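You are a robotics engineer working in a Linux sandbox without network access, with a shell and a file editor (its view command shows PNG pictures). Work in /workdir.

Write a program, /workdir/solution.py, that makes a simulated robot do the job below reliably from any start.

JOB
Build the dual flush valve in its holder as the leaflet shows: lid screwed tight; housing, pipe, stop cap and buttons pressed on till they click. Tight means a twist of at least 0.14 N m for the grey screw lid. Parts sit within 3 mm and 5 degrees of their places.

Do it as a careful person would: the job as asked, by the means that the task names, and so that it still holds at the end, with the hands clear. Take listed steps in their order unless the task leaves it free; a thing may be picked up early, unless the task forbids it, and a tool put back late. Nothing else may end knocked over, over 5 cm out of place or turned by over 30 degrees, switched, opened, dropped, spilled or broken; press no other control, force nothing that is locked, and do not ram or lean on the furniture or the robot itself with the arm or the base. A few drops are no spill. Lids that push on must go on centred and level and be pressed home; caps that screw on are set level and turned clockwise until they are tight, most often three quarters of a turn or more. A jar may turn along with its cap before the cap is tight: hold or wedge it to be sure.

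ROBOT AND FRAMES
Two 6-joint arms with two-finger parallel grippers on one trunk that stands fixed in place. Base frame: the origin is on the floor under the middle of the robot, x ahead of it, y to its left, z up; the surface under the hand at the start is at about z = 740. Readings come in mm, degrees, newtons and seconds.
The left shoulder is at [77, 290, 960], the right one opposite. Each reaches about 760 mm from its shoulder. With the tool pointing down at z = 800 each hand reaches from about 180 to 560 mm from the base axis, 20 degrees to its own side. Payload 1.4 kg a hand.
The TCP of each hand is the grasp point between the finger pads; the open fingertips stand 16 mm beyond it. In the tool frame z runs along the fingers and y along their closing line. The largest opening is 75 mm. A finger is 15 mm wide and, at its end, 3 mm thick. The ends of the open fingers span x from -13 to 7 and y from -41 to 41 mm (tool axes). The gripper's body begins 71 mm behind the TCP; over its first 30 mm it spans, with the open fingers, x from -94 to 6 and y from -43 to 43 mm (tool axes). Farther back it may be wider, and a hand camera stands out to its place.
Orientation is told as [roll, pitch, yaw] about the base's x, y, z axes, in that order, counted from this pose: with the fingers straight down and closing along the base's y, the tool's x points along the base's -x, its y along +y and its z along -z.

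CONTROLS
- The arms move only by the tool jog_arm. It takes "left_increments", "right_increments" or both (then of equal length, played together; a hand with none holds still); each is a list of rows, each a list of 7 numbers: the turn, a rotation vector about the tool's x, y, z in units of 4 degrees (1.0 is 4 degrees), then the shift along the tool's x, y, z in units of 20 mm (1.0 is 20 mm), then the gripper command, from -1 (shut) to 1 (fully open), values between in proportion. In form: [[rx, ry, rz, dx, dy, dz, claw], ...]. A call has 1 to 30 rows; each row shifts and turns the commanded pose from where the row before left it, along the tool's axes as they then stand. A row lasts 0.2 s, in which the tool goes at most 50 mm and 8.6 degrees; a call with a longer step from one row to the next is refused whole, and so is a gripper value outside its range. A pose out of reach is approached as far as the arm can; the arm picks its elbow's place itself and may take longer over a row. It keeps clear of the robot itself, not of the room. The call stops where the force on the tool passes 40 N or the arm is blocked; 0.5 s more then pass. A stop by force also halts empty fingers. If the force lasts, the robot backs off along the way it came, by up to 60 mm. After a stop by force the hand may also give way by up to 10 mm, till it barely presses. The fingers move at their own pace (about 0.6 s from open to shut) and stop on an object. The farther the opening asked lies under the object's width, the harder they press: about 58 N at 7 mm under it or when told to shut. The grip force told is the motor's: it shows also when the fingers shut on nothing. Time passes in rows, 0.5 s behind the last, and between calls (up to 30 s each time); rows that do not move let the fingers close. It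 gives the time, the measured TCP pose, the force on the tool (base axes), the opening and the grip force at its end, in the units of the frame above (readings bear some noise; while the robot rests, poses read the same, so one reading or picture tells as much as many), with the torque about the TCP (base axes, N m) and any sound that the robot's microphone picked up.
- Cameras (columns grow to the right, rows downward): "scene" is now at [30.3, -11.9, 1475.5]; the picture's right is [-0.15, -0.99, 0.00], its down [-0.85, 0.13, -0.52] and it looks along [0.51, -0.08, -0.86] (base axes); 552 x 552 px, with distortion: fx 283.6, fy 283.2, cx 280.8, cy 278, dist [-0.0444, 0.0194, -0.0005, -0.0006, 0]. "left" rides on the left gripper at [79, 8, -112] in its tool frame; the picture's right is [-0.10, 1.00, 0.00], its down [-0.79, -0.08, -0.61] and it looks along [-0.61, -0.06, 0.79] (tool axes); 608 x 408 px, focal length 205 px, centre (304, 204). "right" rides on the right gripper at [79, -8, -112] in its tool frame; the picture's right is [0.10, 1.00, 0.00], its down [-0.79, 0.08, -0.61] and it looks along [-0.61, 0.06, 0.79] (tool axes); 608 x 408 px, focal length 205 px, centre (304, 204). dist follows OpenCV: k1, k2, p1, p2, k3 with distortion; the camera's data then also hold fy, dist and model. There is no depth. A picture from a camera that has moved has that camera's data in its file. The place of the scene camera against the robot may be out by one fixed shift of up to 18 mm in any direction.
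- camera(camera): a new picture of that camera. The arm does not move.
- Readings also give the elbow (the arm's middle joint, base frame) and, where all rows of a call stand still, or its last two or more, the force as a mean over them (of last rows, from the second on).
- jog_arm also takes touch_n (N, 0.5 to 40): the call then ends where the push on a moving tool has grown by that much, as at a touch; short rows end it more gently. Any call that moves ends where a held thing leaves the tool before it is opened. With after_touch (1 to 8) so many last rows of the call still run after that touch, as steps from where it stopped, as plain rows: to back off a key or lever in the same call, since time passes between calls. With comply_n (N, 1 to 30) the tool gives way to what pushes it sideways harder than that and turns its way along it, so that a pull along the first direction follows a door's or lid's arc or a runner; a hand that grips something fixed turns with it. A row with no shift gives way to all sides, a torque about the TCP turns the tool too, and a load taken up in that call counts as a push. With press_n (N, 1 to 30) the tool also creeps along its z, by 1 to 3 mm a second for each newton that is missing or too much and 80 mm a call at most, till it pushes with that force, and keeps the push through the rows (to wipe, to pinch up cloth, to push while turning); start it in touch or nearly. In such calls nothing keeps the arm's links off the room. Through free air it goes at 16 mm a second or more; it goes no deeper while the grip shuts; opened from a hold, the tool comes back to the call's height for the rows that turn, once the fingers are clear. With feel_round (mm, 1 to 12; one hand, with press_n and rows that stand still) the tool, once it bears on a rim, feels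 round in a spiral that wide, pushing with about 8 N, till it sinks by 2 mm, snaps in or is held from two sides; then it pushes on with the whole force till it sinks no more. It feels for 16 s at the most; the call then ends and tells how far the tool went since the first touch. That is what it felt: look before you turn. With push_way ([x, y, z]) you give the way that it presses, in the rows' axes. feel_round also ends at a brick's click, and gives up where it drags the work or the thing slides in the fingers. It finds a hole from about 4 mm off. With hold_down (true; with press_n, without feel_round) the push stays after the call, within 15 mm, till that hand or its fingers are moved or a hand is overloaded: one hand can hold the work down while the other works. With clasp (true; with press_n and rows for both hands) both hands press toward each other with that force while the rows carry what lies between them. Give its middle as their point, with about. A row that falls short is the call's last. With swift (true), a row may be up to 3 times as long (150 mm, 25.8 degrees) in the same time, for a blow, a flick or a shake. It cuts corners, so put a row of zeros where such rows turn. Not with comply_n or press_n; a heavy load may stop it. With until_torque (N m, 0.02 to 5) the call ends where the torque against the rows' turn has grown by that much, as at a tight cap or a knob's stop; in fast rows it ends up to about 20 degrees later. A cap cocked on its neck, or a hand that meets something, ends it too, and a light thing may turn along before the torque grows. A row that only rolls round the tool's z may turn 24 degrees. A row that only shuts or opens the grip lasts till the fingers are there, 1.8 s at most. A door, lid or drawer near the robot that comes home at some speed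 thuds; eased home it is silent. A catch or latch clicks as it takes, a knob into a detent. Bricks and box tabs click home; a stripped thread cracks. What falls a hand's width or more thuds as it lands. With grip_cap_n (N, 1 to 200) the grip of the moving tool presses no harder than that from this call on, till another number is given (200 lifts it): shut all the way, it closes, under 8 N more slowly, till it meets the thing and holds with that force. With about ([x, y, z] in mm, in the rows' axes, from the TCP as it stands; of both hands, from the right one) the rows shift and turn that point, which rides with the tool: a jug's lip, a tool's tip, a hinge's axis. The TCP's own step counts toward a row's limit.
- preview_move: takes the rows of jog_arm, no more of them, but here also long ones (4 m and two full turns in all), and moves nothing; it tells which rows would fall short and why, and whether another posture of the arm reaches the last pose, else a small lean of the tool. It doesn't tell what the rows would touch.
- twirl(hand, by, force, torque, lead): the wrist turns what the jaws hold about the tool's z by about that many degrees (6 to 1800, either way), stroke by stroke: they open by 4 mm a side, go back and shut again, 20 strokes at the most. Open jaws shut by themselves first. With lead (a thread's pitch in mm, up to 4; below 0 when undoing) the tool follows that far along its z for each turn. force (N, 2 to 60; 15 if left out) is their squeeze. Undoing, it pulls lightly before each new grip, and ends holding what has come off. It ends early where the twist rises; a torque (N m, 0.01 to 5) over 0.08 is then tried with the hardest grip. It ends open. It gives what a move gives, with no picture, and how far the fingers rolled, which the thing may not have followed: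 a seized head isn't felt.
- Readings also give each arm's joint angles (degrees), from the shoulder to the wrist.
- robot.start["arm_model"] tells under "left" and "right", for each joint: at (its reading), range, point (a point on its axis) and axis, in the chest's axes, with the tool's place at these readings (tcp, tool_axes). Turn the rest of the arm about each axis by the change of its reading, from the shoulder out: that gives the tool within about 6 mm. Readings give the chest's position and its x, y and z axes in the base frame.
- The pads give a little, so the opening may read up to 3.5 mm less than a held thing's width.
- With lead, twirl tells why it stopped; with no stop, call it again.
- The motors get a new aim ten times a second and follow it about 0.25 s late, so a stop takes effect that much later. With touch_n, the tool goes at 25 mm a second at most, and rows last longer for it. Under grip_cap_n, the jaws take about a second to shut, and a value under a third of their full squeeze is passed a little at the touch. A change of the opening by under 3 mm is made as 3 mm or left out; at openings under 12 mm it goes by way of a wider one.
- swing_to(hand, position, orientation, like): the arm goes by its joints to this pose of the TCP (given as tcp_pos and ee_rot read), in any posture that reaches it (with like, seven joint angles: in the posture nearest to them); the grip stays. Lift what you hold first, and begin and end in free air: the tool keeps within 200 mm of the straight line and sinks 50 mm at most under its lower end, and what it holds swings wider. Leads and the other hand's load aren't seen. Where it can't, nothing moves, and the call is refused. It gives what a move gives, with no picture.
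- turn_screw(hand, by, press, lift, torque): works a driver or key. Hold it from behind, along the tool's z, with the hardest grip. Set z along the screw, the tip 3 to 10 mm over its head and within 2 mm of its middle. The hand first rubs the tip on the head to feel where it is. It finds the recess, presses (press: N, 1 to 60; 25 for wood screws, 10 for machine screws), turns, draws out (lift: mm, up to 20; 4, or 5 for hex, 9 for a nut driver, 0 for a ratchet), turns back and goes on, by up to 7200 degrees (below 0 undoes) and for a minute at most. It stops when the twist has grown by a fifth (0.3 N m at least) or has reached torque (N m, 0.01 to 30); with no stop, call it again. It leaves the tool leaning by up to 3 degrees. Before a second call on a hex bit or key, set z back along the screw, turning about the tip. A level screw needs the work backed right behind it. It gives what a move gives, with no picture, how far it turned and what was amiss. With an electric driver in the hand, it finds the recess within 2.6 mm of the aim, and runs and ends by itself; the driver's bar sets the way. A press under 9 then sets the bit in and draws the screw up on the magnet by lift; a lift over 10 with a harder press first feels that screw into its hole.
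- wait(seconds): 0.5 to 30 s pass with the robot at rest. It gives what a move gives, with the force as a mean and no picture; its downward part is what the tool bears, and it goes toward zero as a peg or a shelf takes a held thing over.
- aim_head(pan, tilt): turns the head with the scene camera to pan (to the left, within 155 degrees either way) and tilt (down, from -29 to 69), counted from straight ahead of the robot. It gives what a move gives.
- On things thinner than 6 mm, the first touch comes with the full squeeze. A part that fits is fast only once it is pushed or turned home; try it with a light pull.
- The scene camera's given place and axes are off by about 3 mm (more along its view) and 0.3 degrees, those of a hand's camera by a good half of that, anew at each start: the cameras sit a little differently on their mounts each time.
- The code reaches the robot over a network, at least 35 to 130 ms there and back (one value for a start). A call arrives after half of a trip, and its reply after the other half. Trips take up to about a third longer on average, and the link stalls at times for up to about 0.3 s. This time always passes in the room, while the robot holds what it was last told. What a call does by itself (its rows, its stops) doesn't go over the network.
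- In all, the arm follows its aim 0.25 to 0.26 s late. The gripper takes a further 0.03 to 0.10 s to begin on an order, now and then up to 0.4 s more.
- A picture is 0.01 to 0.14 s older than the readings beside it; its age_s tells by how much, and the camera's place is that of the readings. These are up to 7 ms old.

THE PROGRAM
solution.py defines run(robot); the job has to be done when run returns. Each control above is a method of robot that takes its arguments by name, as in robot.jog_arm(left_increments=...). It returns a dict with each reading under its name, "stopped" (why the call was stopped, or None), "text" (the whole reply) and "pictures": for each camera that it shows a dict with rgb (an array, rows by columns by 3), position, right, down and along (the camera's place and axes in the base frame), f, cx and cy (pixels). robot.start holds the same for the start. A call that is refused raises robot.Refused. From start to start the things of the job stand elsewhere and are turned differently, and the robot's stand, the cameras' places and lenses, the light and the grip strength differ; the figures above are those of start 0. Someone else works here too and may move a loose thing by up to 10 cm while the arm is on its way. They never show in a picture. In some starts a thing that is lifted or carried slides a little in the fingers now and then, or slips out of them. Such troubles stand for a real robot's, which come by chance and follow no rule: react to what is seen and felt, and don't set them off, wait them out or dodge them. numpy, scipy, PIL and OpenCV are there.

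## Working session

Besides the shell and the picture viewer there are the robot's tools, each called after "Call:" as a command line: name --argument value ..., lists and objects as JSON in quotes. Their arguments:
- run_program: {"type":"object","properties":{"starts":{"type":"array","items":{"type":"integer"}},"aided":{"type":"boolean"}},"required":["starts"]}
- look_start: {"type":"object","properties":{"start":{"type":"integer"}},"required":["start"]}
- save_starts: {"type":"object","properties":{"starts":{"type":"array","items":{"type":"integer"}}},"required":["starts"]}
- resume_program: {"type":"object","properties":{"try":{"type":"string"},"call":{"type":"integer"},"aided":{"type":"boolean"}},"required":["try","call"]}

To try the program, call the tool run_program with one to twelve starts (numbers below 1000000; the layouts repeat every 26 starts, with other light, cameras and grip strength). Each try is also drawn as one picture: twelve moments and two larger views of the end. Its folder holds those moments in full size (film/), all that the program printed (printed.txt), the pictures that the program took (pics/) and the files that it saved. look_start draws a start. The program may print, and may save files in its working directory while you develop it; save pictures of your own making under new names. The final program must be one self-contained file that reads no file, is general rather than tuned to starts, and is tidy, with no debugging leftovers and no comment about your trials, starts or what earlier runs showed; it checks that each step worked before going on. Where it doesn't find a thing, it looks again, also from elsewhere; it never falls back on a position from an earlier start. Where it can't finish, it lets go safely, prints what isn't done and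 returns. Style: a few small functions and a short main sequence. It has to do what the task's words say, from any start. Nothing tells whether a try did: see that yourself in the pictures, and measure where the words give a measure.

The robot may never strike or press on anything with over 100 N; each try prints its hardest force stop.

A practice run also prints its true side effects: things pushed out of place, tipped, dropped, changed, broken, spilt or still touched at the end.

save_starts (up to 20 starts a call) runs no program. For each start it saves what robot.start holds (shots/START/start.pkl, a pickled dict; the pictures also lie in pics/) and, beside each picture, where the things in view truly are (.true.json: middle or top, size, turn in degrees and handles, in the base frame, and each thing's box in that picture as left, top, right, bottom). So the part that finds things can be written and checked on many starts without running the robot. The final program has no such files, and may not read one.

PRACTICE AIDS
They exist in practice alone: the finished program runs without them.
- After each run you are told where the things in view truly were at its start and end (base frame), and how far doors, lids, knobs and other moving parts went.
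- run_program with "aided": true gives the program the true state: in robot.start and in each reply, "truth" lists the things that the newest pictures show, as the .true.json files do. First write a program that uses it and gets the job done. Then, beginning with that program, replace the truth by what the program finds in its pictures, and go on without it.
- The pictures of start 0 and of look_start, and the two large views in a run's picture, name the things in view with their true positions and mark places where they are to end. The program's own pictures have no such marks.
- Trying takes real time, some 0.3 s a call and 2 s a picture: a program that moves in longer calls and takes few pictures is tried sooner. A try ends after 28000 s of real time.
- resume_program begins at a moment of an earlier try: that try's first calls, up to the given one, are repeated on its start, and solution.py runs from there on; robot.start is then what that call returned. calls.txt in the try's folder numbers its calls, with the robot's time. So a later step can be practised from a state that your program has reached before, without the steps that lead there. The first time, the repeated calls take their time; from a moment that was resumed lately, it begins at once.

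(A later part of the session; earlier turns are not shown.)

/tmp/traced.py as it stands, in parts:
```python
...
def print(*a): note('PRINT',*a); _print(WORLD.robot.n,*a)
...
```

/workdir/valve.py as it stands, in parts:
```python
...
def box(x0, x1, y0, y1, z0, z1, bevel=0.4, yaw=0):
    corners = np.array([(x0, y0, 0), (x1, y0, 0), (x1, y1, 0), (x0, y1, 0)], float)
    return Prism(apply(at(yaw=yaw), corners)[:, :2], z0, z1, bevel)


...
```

Call:
run_program --starts '[155,156,157,158,159,160,161,162,163,164,165,166]'

```text
start 155: the program ran to its end; ended at 1300 s after 620 calls; force stops 0; side effects: none; picture: runs/046_start155/film.png
truly, at the start (base frame, mm): valve seat middle [323.0, 173.0, 798.0], turned 87.0 degrees; red seal washer middle [470.0, -173.0, 758.0], turned -118.0 degrees; grey lift tube middle [570.0, -142.0, 788.0], turned -118.0 degrees; blue float middle [338.0, -393.0, 755.0], turned -152.0 degrees; steel ring weight middle [236.0, -194.0, 744.0], turned 118.0 degrees; green float middle [323.0, -200.0, 754.0], turned 173.0 degrees; white valve housing middle [497.0, 232.0, 768.0], turned 128.0 degrees; black overflow pipe middle [418.0, -273.0, 808.0], turned -118.0 degrees; yellow stop cap middle [274.0, -49.0, 747.0], turned -15.0 degrees; grey screw lid middle [480.0, 358.0, 751.0], turned -65.0 degrees; large flush button middle [259.0, 22.0, 748.0], turned -142.0 degrees; small flush button middle [334.0, 399.0, 748.0], turned -150.0 degrees; peg board middle [443.0, -225.0, 757.0], turned -118.0 degrees
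truly, at the end (base frame, mm): valve seat middle [397.0, -3.0, 806.0], turned -91.0 degrees; red seal washer middle [398.0, 0.0, 780.0], turned 60.0 degrees; grey lift tube middle [397.0, 0.0, 830.0], turned -57.0 degrees; green float middle [399.0, 47.0, 820.0], turned 173.0 degrees; white valve housing middle [397.0, 0.0, 828.0], turned 88.0 degrees; black overflow pipe middle [396.0, -47.0, 831.0], turned -42.0 degrees; yellow stop cap middle [399.0, 48.0, 862.0], turned 150.0 degrees; grey screw lid middle [397.0, 0.0, 886.0], turned -91.0 degrees; large flush button middle [398.0, 10.0, 898.0], turned -93.0 degrees; small flush button middle [397.0, -15.0, 898.0], turned -95.0 degrees
Trying again: the screw lid is not where it was.
The valve is built.

start 156: the program ran to its end; ended at 1388 s after 635 calls; force stops 0; side effects: none; picture: runs/046_start156/film.png
truly, at the start (base frame, mm): valve seat middle [490.0, 115.0, 798.0], turned -4.0 degrees; red seal washer middle [459.0, -197.0, 758.0], turned -84.0 degrees; grey lift tube middle [555.0, -251.0, 788.0], turned 42.0 degrees; blue float middle [376.0, -215.0, 755.0], turned 30.0 degrees; steel ring weight middle [309.0, -414.0, 744.0], turned -40.0 degrees; green float middle [310.0, -197.0, 754.0], turned 138.0 degrees; white valve housing middle [398.0, 234.0, 768.0], turned 95.0 degrees; black overflow pipe middle [470.0, -309.0, 808.0], turned -84.0 degrees; yellow stop cap middle [320.0, -279.0, 747.0], turned -55.0 degrees; grey screw lid middle [333.0, -87.0, 751.0], turned 86.0 degrees; large flush button middle [359.0, 47.0, 748.0], turned -158.0 degrees; small flush button middle [581.0, 237.0, 748.0], turned -117.0 degrees; peg board middle [465.0, -254.0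, 757.0], turned -84.0 degrees
truly, at the end (base frame, mm): valve seat middle [447.0, -53.0, 806.0], turned -90.0 degrees; red seal washer middle [447.0, -50.0, 780.0], turned 8.0 degrees; grey lift tube middle [447.0, -50.0, 830.0], turned 99.0 degrees; green float middle [447.0, -1.0, 820.0], turned -134.0 degrees; white valve housing middle [447.0, -50.0, 828.0], turned -180.0 degrees; black overflow pipe middle [447.0, -97.0, 831.0], turned -10.0 degrees; yellow stop cap middle [447.0, -2.0, 862.0], turned 49.0 degrees; grey screw lid middle [447.0, -50.0, 886.0], turned -89.0 degrees; large flush button middle [447.0, -39.0, 898.0], turned -89.0 degrees; small flush button middle [447.0, -65.0, 898.0], turned -89.0 degrees; peg board middle [464.0, -255.0, 757.0], turned -85.0 degrees
Trying again: the green float is not seen at its place.
The valve is built.

start 157: the program ran to its end; ended at 1363 s after 628 calls; force stops 0; side effects: valve large is still touched; picture: runs/046_start157/film.png
truly, at the start (base frame, mm): valve seat middle [452.0, 195.0, 798.0], turned -3.0 degrees; red seal washer middle [470.0, -266.0, 758.0], turned -69.0 degrees; grey lift tube middle [251.0, -317.0, 788.0], turned -35.0 degrees; blue float middle [608.0, -276.0, 755.0], turned -168.0 degrees; steel ring weight middle [360.0, 97.0, 744.0], turned -9.0 degrees; green float middle [554.0, -79.0, 754.0], turned 122.0 degrees; white valve housing middle [578.0, 27.0, 768.0], turned -18.0 degrees; black overflow pipe middle [510.0, -372.0, 808.0], turned -69.0 degrees; yellow stop cap middle [404.0, -179.0, 747.0], turned 63.0 degrees; grey screw lid middle [515.0, 375.0, 751.0], turned -56.0 degrees; large flush button middle [618.0, 263.0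, 748.0], turned 71.0 degrees; small flush button middle [368.0, -64.0, 748.0], turned 121.0 degrees; peg board middle [491.0, -320.0, 757.0], turned -69.0 degrees
truly, at the end (base frame, mm): valve seat middle [447.0, -53.0, 806.0], turned -90.0 degrees; grey lift tube middle [447.0, -50.0, 830.0], turned -109.0 degrees; green float middle [448.0, -3.0, 820.0], turned 91.0 degrees; white valve housing middle [447.0, -50.0, 828.0], turned -180.0 degrees; black overflow pipe middle [447.0, -97.0, 831.0], turned 6.0 degrees; yellow stop cap middle [447.0, -2.0, 862.0], turned 153.0 degrees; grey screw lid middle [447.0, -50.0, 886.0], turned -89.0 degrees; large flush button middle [224.0, 491.0, 1013.0], turned 47.0 degrees; small flush button middle [448.0, -66.0, 898.0], turned -88.0 degrees; peg board middle [490.0, -321.0, 757.0], turned -70.0 degrees
Trying again: the large button is badly held.
Trying again: there is no room to set the large button down.
Trying again: there is no room to set the large button down.
Trying again: there is no room to set the large button down.
Trying again: there is no room to set the large button down.
Trying again: there is no room to set the large button down.
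Trying again: there is no room to set the large button down.
Trying again: there is no room to set the large button down.
Trying again: there is no room to set the large button down.
Trying again: there is no room to set the large button down.
Trying again: there is no room to set the large button down.
Trying again: there is no room to set the large button down.
Stopped: the large button could not be mounted.
Not done: large button

start 158: the program ran to its end; ended at 1395 s after 628 calls; force stops 0; side effects: none; picture: runs/046_start158/film.png
truly, at the start (base frame, mm): valve seat middle [594.0, -146.0, 798.0], turned -3.0 degrees; red seal washer middle [433.0, -300.0, 758.0], turned -64.0 degrees; grey lift tube middle [306.0, -445.0, 788.0], turned -36.0 degrees; blue float middle [304.0, -300.0, 755.0], turned -27.0 degrees; steel ring weight middle [576.0, -313.0, 744.0], turned 58.0 degrees; green float middle [610.0, -371.0, 754.0], turned -179.0 degrees; white valve housing middle [475.0, 63.0, 768.0], turned -87.0 degrees; black overflow pipe middle [482.0, -402.0, 808.0], turned -64.0 degrees; yellow stop cap middle [334.0, -120.0, 747.0], turned 125.0 degrees; grey screw lid middle [605.0, -45.0, 751.0], turned -50.0 degrees; large flush button middle [329.0, -213.0, 748.0], turned 24.0 degrees; small flush button middle [304.0, -74.0, 748.0], turned -96.0 degrees; peg board middle [458.0, -353.0, 757.0], turned -64.0 degrees
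truly, at the end (base frame, mm): valve seat middle [447.0, -153.0, 806.0], turned -91.0 degrees; green float middle [449.0, -103.0, 820.0], turned -93.0 degrees; white valve housing middle [447.0, -150.0, 828.0], turned -91.0 degrees; black overflow pipe middle [446.0, -197.0, 831.0], turned 9.0 degrees; yellow stop cap middle [448.0, -102.0, 862.0], turned 137.0 degrees; grey screw lid middle [447.0, -150.0, 886.0], turned -91.0 degrees; large flush button middle [448.0, -140.0, 898.0], turned -90.0 degrees; small flush button middle [447.0, -165.0, 898.0], turned -92.0 degrees; peg board middle [457.0, -353.0, 757.0], turned -64.0 degrees
Trying again: the valve seat is not where it was.
Trying again: the green float is not where it was.
Trying again: stopped in row 30 (right hand): the arm was blocked; the commanded pose is now the measured one.
The valve is built.

start 159: the program ran to its end; ended at 1550 s after 674 calls; force stops 0; side effects: none; picture: runs/046_start159/film.png
truly, at the start (base frame, mm): valve seat middle [437.0, 166.0, 798.0], turned 148.0 degrees; red seal washer middle [576.0, -192.0, 758.0], turned -113.0 degrees; grey lift tube middle [412.0, -194.0, 788.0], turned 174.0 degrees; blue float middle [259.0, -167.0, 755.0], turned -62.0 degrees; steel ring weight middle [272.0, -243.0, 744.0], turned 45.0 degrees; green float middle [413.0, -132.0, 754.0], turned 13.0 degrees; white valve housing middle [448.0, 420.0, 768.0], turned 24.0 degrees; black overflow pipe middle [533.0, -297.0, 808.0], turned -113.0 degrees; yellow stop cap middle [336.0, -141.0, 747.0], turned 116.0 degrees; grey screw lid middle [578.0, 158.0, 751.0], turned -165.0 degrees; large flush button middle [609.0, 300.0, 748.0], turned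 132.0 degrees; small flush button middle [285.0, 76.0, 748.0], turned -140.0 degrees; peg board middle [554.0, -246.0, 757.0], turned -113.0 degrees
truly, at the end (base frame, mm): valve seat middle [447.0, -3.0, 806.0], turned -91.0 degrees; green float middle [448.0, 48.0, 820.0], turned -106.0 degrees; white valve housing middle [447.0, 0.0, 828.0], turned 179.0 degrees; black overflow pipe middle [447.0, -47.0, 831.0], turned -37.0 degrees; yellow stop cap middle [448.0, 48.0, 862.0], turned -5.0 degrees; grey screw lid middle [447.0, 0.0, 886.0], turned -92.0 degrees; large flush button middle [448.0, 10.0, 898.0], turned -92.0 degrees; small flush button middle [447.0, -16.0, 898.0], turned -91.0 degrees
Trying again: the ring weight does not sit right.
Trying again: the ring weight has settled by itself.
Trying again: the housing lies differently.
The valve is built.

start 160: the program ran to its end; ended at 1296 s after 607 calls; force stops 0; side effects: none; picture: runs/046_start160/film.png
truly, at the start (base frame, mm): valve seat middle [348.0, 242.0, 798.0], turned 42.0 degrees; red seal washer middle [496.0, -124.0, 758.0], turned -76.0 degrees; grey lift tube middle [545.0, -29.0, 788.0], turned 41.0 degrees; blue float middle [508.0, 72.0, 755.0], turned -166.0 degrees; steel ring weight middle [395.0, -137.0, 744.0], turned 7.0 degrees; green float middle [333.0, -284.0, 754.0], turned 112.0 degrees; white valve housing middle [649.0, 245.0, 768.0], turned -141.0 degrees; black overflow pipe middle [523.0, -234.0, 808.0], turned -76.0 degrees; yellow stop cap middle [422.0, -243.0, 747.0], turned -19.0 degrees; grey screw lid middle [290.0, -148.0, 751.0], turned 168.0 degrees; large flush button middle [245.0, 129.0, 748.0], turned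 13.0 degrees; small flush button middle [326.0, -23.0, 748.0], turned -68.0 degrees; peg board middle [510.0, -181.0, 757.0], turned -76.0 degrees
truly, at the end (base frame, mm): valve seat middle [397.0, -3.0, 806.0], turned -90.0 degrees; grey lift tube middle [397.0, -1.0, 830.0], turned 71.0 degrees; green float middle [397.0, 48.0, 820.0], turned -153.0 degrees; white valve housing middle [397.0, 0.0, 828.0], turned 89.0 degrees; black overflow pipe middle [397.0, -47.0, 831.0], turned -2.0 degrees; yellow stop cap middle [397.0, 48.0, 862.0], turned -4.0 degrees; grey screw lid middle [397.0, 0.0, 886.0], turned -89.0 degrees; large flush button middle [397.0, 10.0, 898.0], turned -90.0 degrees; small flush button middle [398.0, -15.0, 898.0], turned -90.0 degrees
The valve is built.

start 161: the program ran to its end; ended at 1507 s after 633 calls; force stops 0; side effects: none; picture: runs/046_start161/film.png
truly, at the start (base frame, mm): valve seat middle [627.0, 8.0, 798.0], turned 43.0 degrees; red seal washer middle [498.0, -369.0, 758.0], turned -92.0 degrees; grey lift tube middle [424.0, -288.0, 788.0], turned 143.0 degrees; blue float middle [553.0, -283.0, 755.0], turned 105.0 degrees; steel ring weight middle [642.0, -316.0, 744.0], turned -114.0 degrees; green float middle [711.0, -458.0, 754.0], turned -179.0 degrees; white valve housing middle [524.0, 211.0, 768.0], turned -13.0 degrees; black overflow pipe middle [493.0, -482.0, 808.0], turned -92.0 degrees; yellow stop cap middle [425.0, -452.0, 747.0], turned -141.0 degrees; grey screw lid middle [483.0, 16.0, 751.0], turned 104.0 degrees; large flush button middle [339.0, -7.0, 748.0], turned -8.0 degrees; small flush button middle [325.0, 61.0, 748.0], turned -145.0 degrees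; peg board middle [495.0, -427.0, 757.0], turned -92.0 degrees
truly, at the end (base frame, mm): valve seat middle [497.0, -153.0, 806.0], turned -91.0 degrees; red seal washer middle [497.0, -150.0, 780.0], turned -123.0 degrees; grey lift tube middle [498.0, -150.0, 830.0], turned 7.0 degrees; blue float middle [498.0, -150.0, 825.0], turned 176.0 degrees; steel ring weight middle [498.0, -150.0, 845.0], turned -117.0 degrees; green float middle [499.0, -103.0, 820.0], turned 134.0 degrees; white valve housing middle [497.0, -150.0, 828.0], turned 179.0 degrees; black overflow pipe middle [496.0, -197.0, 831.0], turned -4.0 degrees; yellow stop cap middle [499.0, -102.0, 862.0], turned 22.0 degrees; grey screw lid middle [497.0, -150.0, 886.0], turned -90.0 degrees; large flush button middle [498.0, -140.0, 898.0], turned -92.0 degrees; small flush button middle [497.0, -166.0, 898.0], turned -92.0 degrees; peg board middle [496.0, -427.0, 757.0], turned -92.0 degrees
Trying again: the valve seat is not where it was.
The valve is built.

start 162: the program ran to its end; ended at 1541 s after 710 calls; force stops 0; side effects: none; picture: runs/046_start162/film.png
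truly, at the start (base frame, mm): valve seat middle [487.0, 302.0, 798.0], turned -169.0 degrees; red seal washer middle [584.0, -208.0, 758.0], turned -111.0 degrees; grey lift tube middle [564.0, 82.0, 788.0], turned 157.0 degrees; blue float middle [333.0, -9.0, 755.0], turned -2.0 degrees; steel ring weight middle [561.0, -60.0, 744.0], turned 155.0 degrees; green float middle [366.0, -242.0, 754.0], turned -176.0 degrees; white valve housing middle [465.0, 201.0, 768.0], turned -179.0 degrees; black overflow pipe middle [543.0, -313.0, 808.0], turned -111.0 degrees; yellow stop cap middle [337.0, -184.0, 747.0], turned -53.0 degrees; grey screw lid middle [353.0, -105.0, 751.0], turned -108.0 degrees; large flush button middle [656.0, 253.0, 748.0], turned -73.0 degrees; small flush button middle [373.0, 106.0, 748.0], turned -17.0 degrees; peg board middle [563.0, -262.0, 757.0], turned -111.0 degrees
truly, at the end (base frame, mm): valve seat middle [447.0, -53.0, 806.0], turned -90.0 degrees; grey lift tube middle [447.0, -51.0, 830.0], turned 160.0 degrees; green float middle [447.0, -3.0, 820.0], turned -177.0 degrees; white valve housing middle [447.0, -50.0, 828.0], turned 90.0 degrees; black overflow pipe middle [447.0, -97.0, 831.0], turned -35.0 degrees; yellow stop cap middle [447.0, -2.0, 862.0], turned -69.0 degrees; grey screw lid middle [447.0, -50.0, 886.0], turned -89.0 degrees; large flush button middle [447.0, -40.0, 898.0], turned -89.0 degrees; small flush button middle [447.0, -66.0, 898.0], turned -89.0 degrees
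The valve is built.

start 163: the program ran to its end; ended at 1259 s after 604 calls; force stops 0; side effects: none; picture: runs/046_start163/film.png
truly, at the start (base frame, mm): valve seat middle [378.0, 219.0, 798.0], turned 115.0 degrees; red seal washer middle [435.0, -105.0, 758.0], turned -100.0 degrees; grey lift tube middle [606.0, -220.0, 788.0], turned 158.0 degrees; blue float middle [450.0, -304.0, 755.0], turned -83.0 degrees; steel ring weight middle [331.0, 93.0, 744.0], turned -78.0 degrees; green float middle [555.0, -109.0, 754.0], turned -121.0 degrees; white valve housing middle [362.0, 342.0, 768.0], turned 148.0 degrees; black overflow pipe middle [417.0, -217.0, 808.0], turned -100.0 degrees; yellow stop cap middle [305.0, -102.0, 747.0], turned -146.0 degrees; grey screw lid middle [303.0, -2.0, 751.0], turned -108.0 degrees; large flush button middle [280.0, 167.0, 748.0], turned -21.0 degrees; small flush button middle [356.0, 464.0, 748.0], turned -140.0 degrees; peg board middle [426.0, -163.0, 757.0], turned -100.0 degrees
truly, at the end (base frame, mm): valve seat middle [447.0, 47.0, 806.0], turned -91.0 degrees; grey lift tube middle [448.0, 50.0, 830.0], turned -170.0 degrees; green float middle [449.0, 98.0, 820.0], turned 177.0 degrees; white valve housing middle [447.0, 50.0, 828.0], turned 88.0 degrees; black overflow pipe middle [447.0, 3.0, 831.0], turned -26.0 degrees; yellow stop cap middle [448.0, 98.0, 862.0], turned 78.0 degrees; grey screw lid middle [447.0, 50.0, 886.0], turned -93.0 degrees; large flush button middle [448.0, 61.0, 898.0], turned -94.0 degrees; small flush button middle [447.0, 35.0, 898.0], turned -92.0 degrees
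The valve is built.

start 164: the program ran to its end; ended at 1388 s after 660 calls; force stops 0; side effects: none; picture: runs/046_start164/film.png
truly, at the start (base frame, mm): valve seat middle [397.0, -248.0, 798.0], turned -134.0 degrees; red seal washer middle [581.0, -407.0, 758.0], turned -97.0 degrees; grey lift tube middle [635.0, -230.0, 788.0], turned 51.0 degrees; blue float middle [587.0, -18.0, 755.0], turned 56.0 degrees; steel ring weight middle [493.0, -441.0, 744.0], turned 16.0 degrees; green float middle [404.0, -390.0, 754.0], turned -90.0 degrees; white valve housing middle [716.0, -9.0, 768.0], turned -54.0 degrees; black overflow pipe middle [567.0, -519.0, 808.0], turned -97.0 degrees; yellow stop cap middle [641.0, -333.0, 747.0], turned -54.0 degrees; grey screw lid middle [562.0, 178.0, 751.0], turned -65.0 degrees; large flush button middle [315.0, 20.0, 748.0], turned -72.0 degrees; small flush button middle [483.0, -41.0, 748.0], turned -80.0 degrees; peg board middle [573.0, -465.0, 757.0], turned -97.0 degrees
truly, at the end (base frame, mm): valve seat middle [497.0, -203.0, 806.0], turned -91.0 degrees; grey lift tube middle [497.0, -200.0, 830.0], turned 20.0 degrees; green float middle [498.0, -152.0, 820.0], turned 103.0 degrees; white valve housing middle [497.0, -200.0, 828.0], turned 178.0 degrees; black overflow pipe middle [496.0, -247.0, 831.0], turned 6.0 degrees; yellow stop cap middle [498.0, -152.0, 862.0], turned -27.0 degrees; grey screw lid middle [497.0, -200.0, 886.0], turned -91.0 degrees; large flush button middle [497.0, -190.0, 898.0], turned -89.0 degrees; small flush button middle [497.0, -215.0, 898.0], turned -93.0 degrees; peg board middle [577.0, -466.0, 757.0], turned -95.0 degrees
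Trying again: the stop cap does not click.
The valve is built.

start 165: the program ran to its end; ended at 1540 s after 660 calls; force stops 0; side effects: none; picture: runs/046_start165/film.png
truly, at the start (base frame, mm): valve seat middle [470.0, 61.0, 798.0], turned 96.0 degrees; red seal washer middle [475.0, -246.0, 758.0], turned -103.0 degrees; grey lift tube middle [558.0, -291.0, 788.0], turned 32.0 degrees; blue float middle [319.0, -143.0, 755.0], turned 156.0 degrees; steel ring weight middle [372.0, 59.0, 744.0], turned 80.0 degrees; green float middle [346.0, -294.0, 754.0], turned 113.0 degrees; white valve housing middle [349.0, 182.0, 768.0], turned -138.0 degrees; black overflow pipe middle [449.0, -356.0, 808.0], turned -103.0 degrees; yellow stop cap middle [300.0, -405.0, 747.0], turned -31.0 degrees; grey screw lid middle [554.0, -147.0, 751.0], turned 87.0 degrees; large flush button middle [558.0, 71.0, 748.0], turned -77.0 degrees; small flush button middle [463.0, 318.0, 748.0], turned 57.0 degrees; peg board middle [462.0, -303.0, 757.0], turned -103.0 degrees
truly, at the end (base frame, mm): valve seat middle [447.0, -103.0, 806.0], turned -91.0 degrees; green float middle [449.0, -52.0, 820.0], turned -155.0 degrees; white valve housing middle [447.0, -100.0, 828.0], turned -91.0 degrees; black overflow pipe middle [446.0, -147.0, 831.0], turned -29.0 degrees; yellow stop cap middle [448.0, -52.0, 862.0], turned 44.0 degrees; grey screw lid middle [447.0, -100.0, 886.0], turned -90.0 degrees; large flush button middle [447.0, -90.0, 898.0], turned -90.0 degrees; small flush button middle [447.0, -116.0, 898.0], turned -90.0 degrees; peg board middle [461.0, -303.0, 757.0], turned -103.0 degrees
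Trying again: the housing is not where it was.
The valve is built.

start 166: the program ran to its end; ended at 1450 s after 661 calls; force stops 0; side effects: none; picture: runs/046_start166/film.png
truly, at the start (base frame, mm): valve seat middle [619.0, 201.0, 798.0], turned -142.0 degrees; red seal washer middle [607.0, -99.0, 758.0], turned -62.0 degrees; grey lift tube middle [478.0, -229.0, 788.0], turned 58.0 degrees; blue float middle [370.0, -15.0, 755.0], turned -88.0 degrees; steel ring weight middle [360.0, 124.0, 744.0], turned 177.0 degrees; green float middle [370.0, -325.0, 754.0], turned -79.0 degrees; white valve housing middle [359.0, 287.0, 768.0], turned -179.0 degrees; black overflow pipe middle [659.0, -199.0, 808.0], turned -62.0 degrees; yellow stop cap middle [374.0, 59.0, 747.0], turned 140.0 degrees; grey screw lid middle [642.0, 49.0, 751.0], turned 60.0 degrees; large flush button middle [512.0, 174.0, 748.0], turned -150.0 degrees; small flush button middle [507.0, 390.0, 748.0], turned -3.0 degrees
truly, at the end (base frame, mm): valve seat middle [497.0, -3.0, 806.0], turned -91.0 degrees; grey lift tube middle [498.0, 0.0, 830.0], turned 72.0 degrees; green float middle [498.0, 47.0, 820.0], turned -116.0 degrees; white valve housing middle [497.0, 0.0, 828.0], turned -180.0 degrees; black overflow pipe middle [496.0, -47.0, 831.0], turned 11.0 degrees; yellow stop cap middle [498.0, 48.0, 862.0], turned -37.0 degrees; grey screw lid middle [497.0, 0.0, 886.0], turned -89.0 degrees; large flush button middle [497.0, 10.0, 898.0], turned -90.0 degrees; small flush button middle [497.0, -16.0, 898.0], turned -90.0 degrees
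Trying again: the housing is not where it was.
The valve is built.
```

```bash
cd /workdir; cat > dev/plain.py <<'E'
# helpers for a plain run's pictures
import glob,cv2,numpy as np,os,json
def load(run):
    d=f'/workdir/runs/{run}'
    fs=[f for f in sorted(glob.glob(d+'/pics/*.png'),key=lambda f:int(os.path.basename(f).split('_')[0])) if not os.path.basename(f).startswith('000')]
    calls=[l.split() for l in open(d+'/calls.txt')]; cams=[int(c[0]) for c in calls if c[-1]=='camera']; sw=[int(c[0]) for c in calls if c[-1]=='swing_to']
    return fs,np.array(cams),np.array(sw)
def tile(f,label,box=None,k=.7):
    im=cv2.imread(f); im=im[box[1]:box[3],box[0]:box[2]] if box else im
    im=cv2.resize(im,None,fx=k,fy=k,interpolation=cv2.INTER_CUBIC)[::-1,::-1].copy(); cv2.putText(im,label,(3,18),0,.55,(0,255,255),2); return im
def sheet(ims,n,f='/workdir/v/a.png'):
    ims=list(ims); ims+=[ims[0]*0]*(-len(ims)%n); cv2.imwrite(f,np.vstack([np.hstack(ims[i:i+n]) for i in range(0,len(ims),n)]))
def where(f): d=json.load(open(f[:-3]+'json')); return [round(x) for x in d['position']],[round(x,2) for x in d['along']]
E
PYTHONPATH=dev python - <<'E'
from plain import *
fs,cams,sw=load('046_start157'); print(sw[-5:])
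for f,c in zip(fs[-6:],cams[-6:]): print(c,f[-14:],*where(f))
sheet([tile(f,str(c),(204,90,404,290),2) for f,c in zip(fs[-6:],cams[-6:])],3)
fs,cams,sw=load('046_start158'); print(sw)
E
tail -22 runs/046_start157/calls.txt | tr '\n' ';'
```

```text
607 1327.3 s jog_arm;608 1330.0 s jog_arm;609 1332.6 s jog_arm;610 1332.7 s camera;611 1336.0 s jog_arm;612 1338.7 s jog_arm;613 1341.3 s jog_arm;614 1341.4 s camera;615 1343.0 s jog_arm;616 1345.0 s jog_arm;617 1346.1 s jog_arm;618 1347.2 s jog_arm;619 1348.3 s jog_arm;620 1349.4 s jog_arm;621 1350.5 s jog_arm;622 1351.6 s jog_arm;623 1352.7 s jog_arm;624 1353.8 s jog_arm;625 1354.9 s jog_arm;626 1356.0 s jog_arm;627 1357.1 s jog_arm;628 1363.1 s jog_arm;Traceback (most recent call last):
  File "<stdin>", line 1, in <module>
  File "/workdir/dev/plain.py", line 2, in <module>
    import glob,cv2,numpy as np,os,json
ModuleNotFoundError: No module named 'cv2'
```

View /workdir/v/a.png

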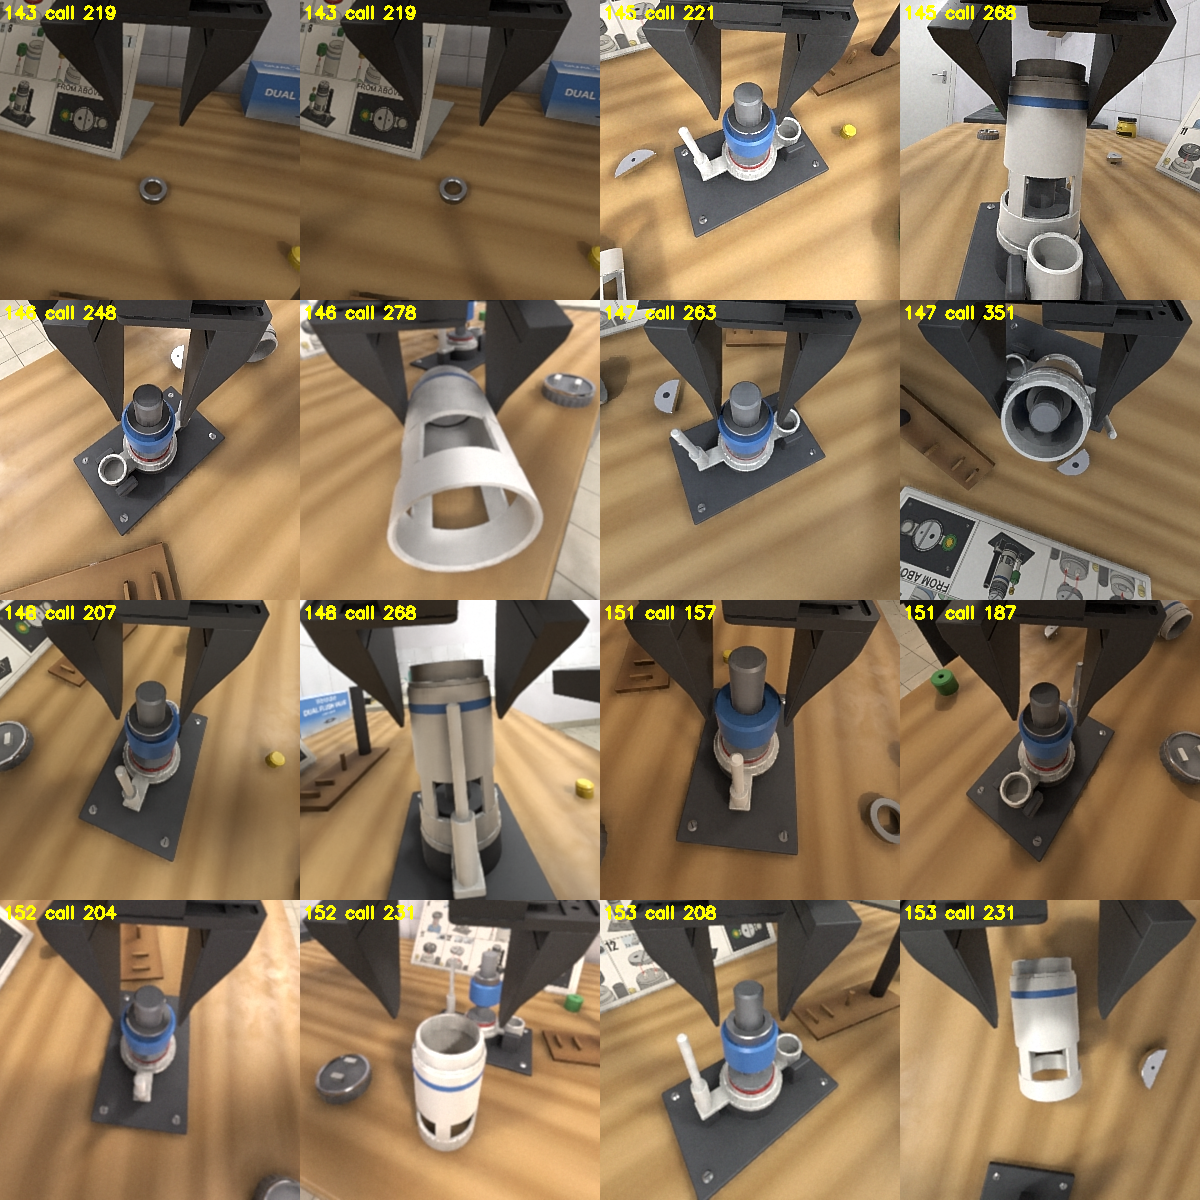

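```bash
cd /workdir && ls && cat dev/plain.py && cat dev/ends.py && cat dev/pm.py && ls -d */046* 2>/dev/null; ls tries 2>/dev/null | tail -30
```

```text
build.py
dev
lay.py
mont.py
pics
runs
shots
solution.py
src
start0
v
valve.py
# helpers for a plain run's pictures
import glob,cv2,numpy as np,os,json
def load(run):
    d=f'/workdir/runs/{run}'
    fs=[f for f in sorted(glob.glob(d+'/pics/*.png'),key=lambda f:int(os.path.basename(f).split('_')[0])) if not os.path.basename(f).startswith('000')]
    calls=[l.split() for l in open(d+'/calls.txt')]; cams=[int(c[0]) for c in calls if c[-1]=='camera']; sw=[int(c[0]) for c in calls if c[-1]=='swing_to']
    return fs,np.array(cams),np.array(sw)
def tile(f,label,box=None,k=.7):
    im=cv2.imread(f); im=im[box[1]:box[3],box[0]:box[2]] if box else im
    im=cv2.resize(im,None,fx=k,fy=k,interpolation=cv2.INTER_CUBIC)[::-1,::-1].copy(); cv2.putText(im,label,(3,18),0,.55,(0,255,255),2); return im
def sheet(ims,n,f='/workdir/v/a.png'):
    ims=list(ims); ims+=[ims[0]*0]*(-len(ims)%n); cv2.imwrite(f,np.vstack([np.hstack(ims[i:i+n]) for i in range(0,len(ims),n)]))
def where(f): d=json.load(open(f[:-3]+'json')); return [round(x) for x in d['position']],[round(x,2) for x in d['along']]
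# last close-up of each try, and the one after the ring weight went on
import sys,glob,cv2,numpy as np,os
ims=[]
for d in sorted(glob.glob(f'/workdir/runs/{sys.argv[1]}_*')):
    fs=[f for f in sorted(glob.glob(d+'/pics/*.png'),key=lambda f:int(os.path.basename(f).split('_')[0])) if 'scene' not in f]
    im=cv2.imread(fs[-1])[0:300,154:454][::-1,::-1].copy(); im=cv2.resize(im,None,fx=1.25,fy=1.25,interpolation=cv2.INTER_CUBIC); cv2.putText(im,d.split('start')[1],(3,18),0,.6,(0,255,255),2); ims.append(im)
while len(ims)%4: ims.append(ims[0]*0)
cv2.imwrite('/workdir/v/a.png',np.vstack([np.hstack(ims[i:i+4]) for i in range(0,len(ims),4)]))
# montage of a plain run's pictures: pm.py RUN from to [x0 y0 x1 y1] [scale] [cols]
import sys,glob,cv2,numpy as np,os
run,a,b=sys.argv[1],int(sys.argv[2]),int(sys.argv[3]); r=[int(v) for v in sys.argv[4:8]] or [0,0,608,408]
k=float(sys.argv[8]) if len(sys.argv)>8 else .6; cols=int(sys.argv[9]) if len(sys.argv)>9 else 4
ims=[]
for f in sorted(glob.glob(f'/workdir/runs/{run}/pics/*.png')):
    n=int(os.path.basename(f).split('_')[0])
    if a<=n<=b and 'scene' not in f:
        im=cv2.resize(cv2.imread(f)[r[1]:r[3],r[0]:r[2]],None,fx=k,fy=k,interpolation=cv2.INTER_CUBIC); cv2.putText(im,str(n),(3,16),0,.55,(0,255,255),2); ims.append(im)
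while len(ims)%cols: ims.append(ims[0]*0)
cv2.imwrite('/workdir/v/a.png',np.vstack([np.hstack(ims[i:i+cols]) for i in range(0,len(ims),cols)]))
runs/046_start155
runs/046_start156
runs/046_start157
runs/046_start158
runs/046_start159
runs/046_start160
runs/046_start161
runs/046_start162
runs/046_start163
runs/046_start164
runs/046_start165
runs/046_start166
```

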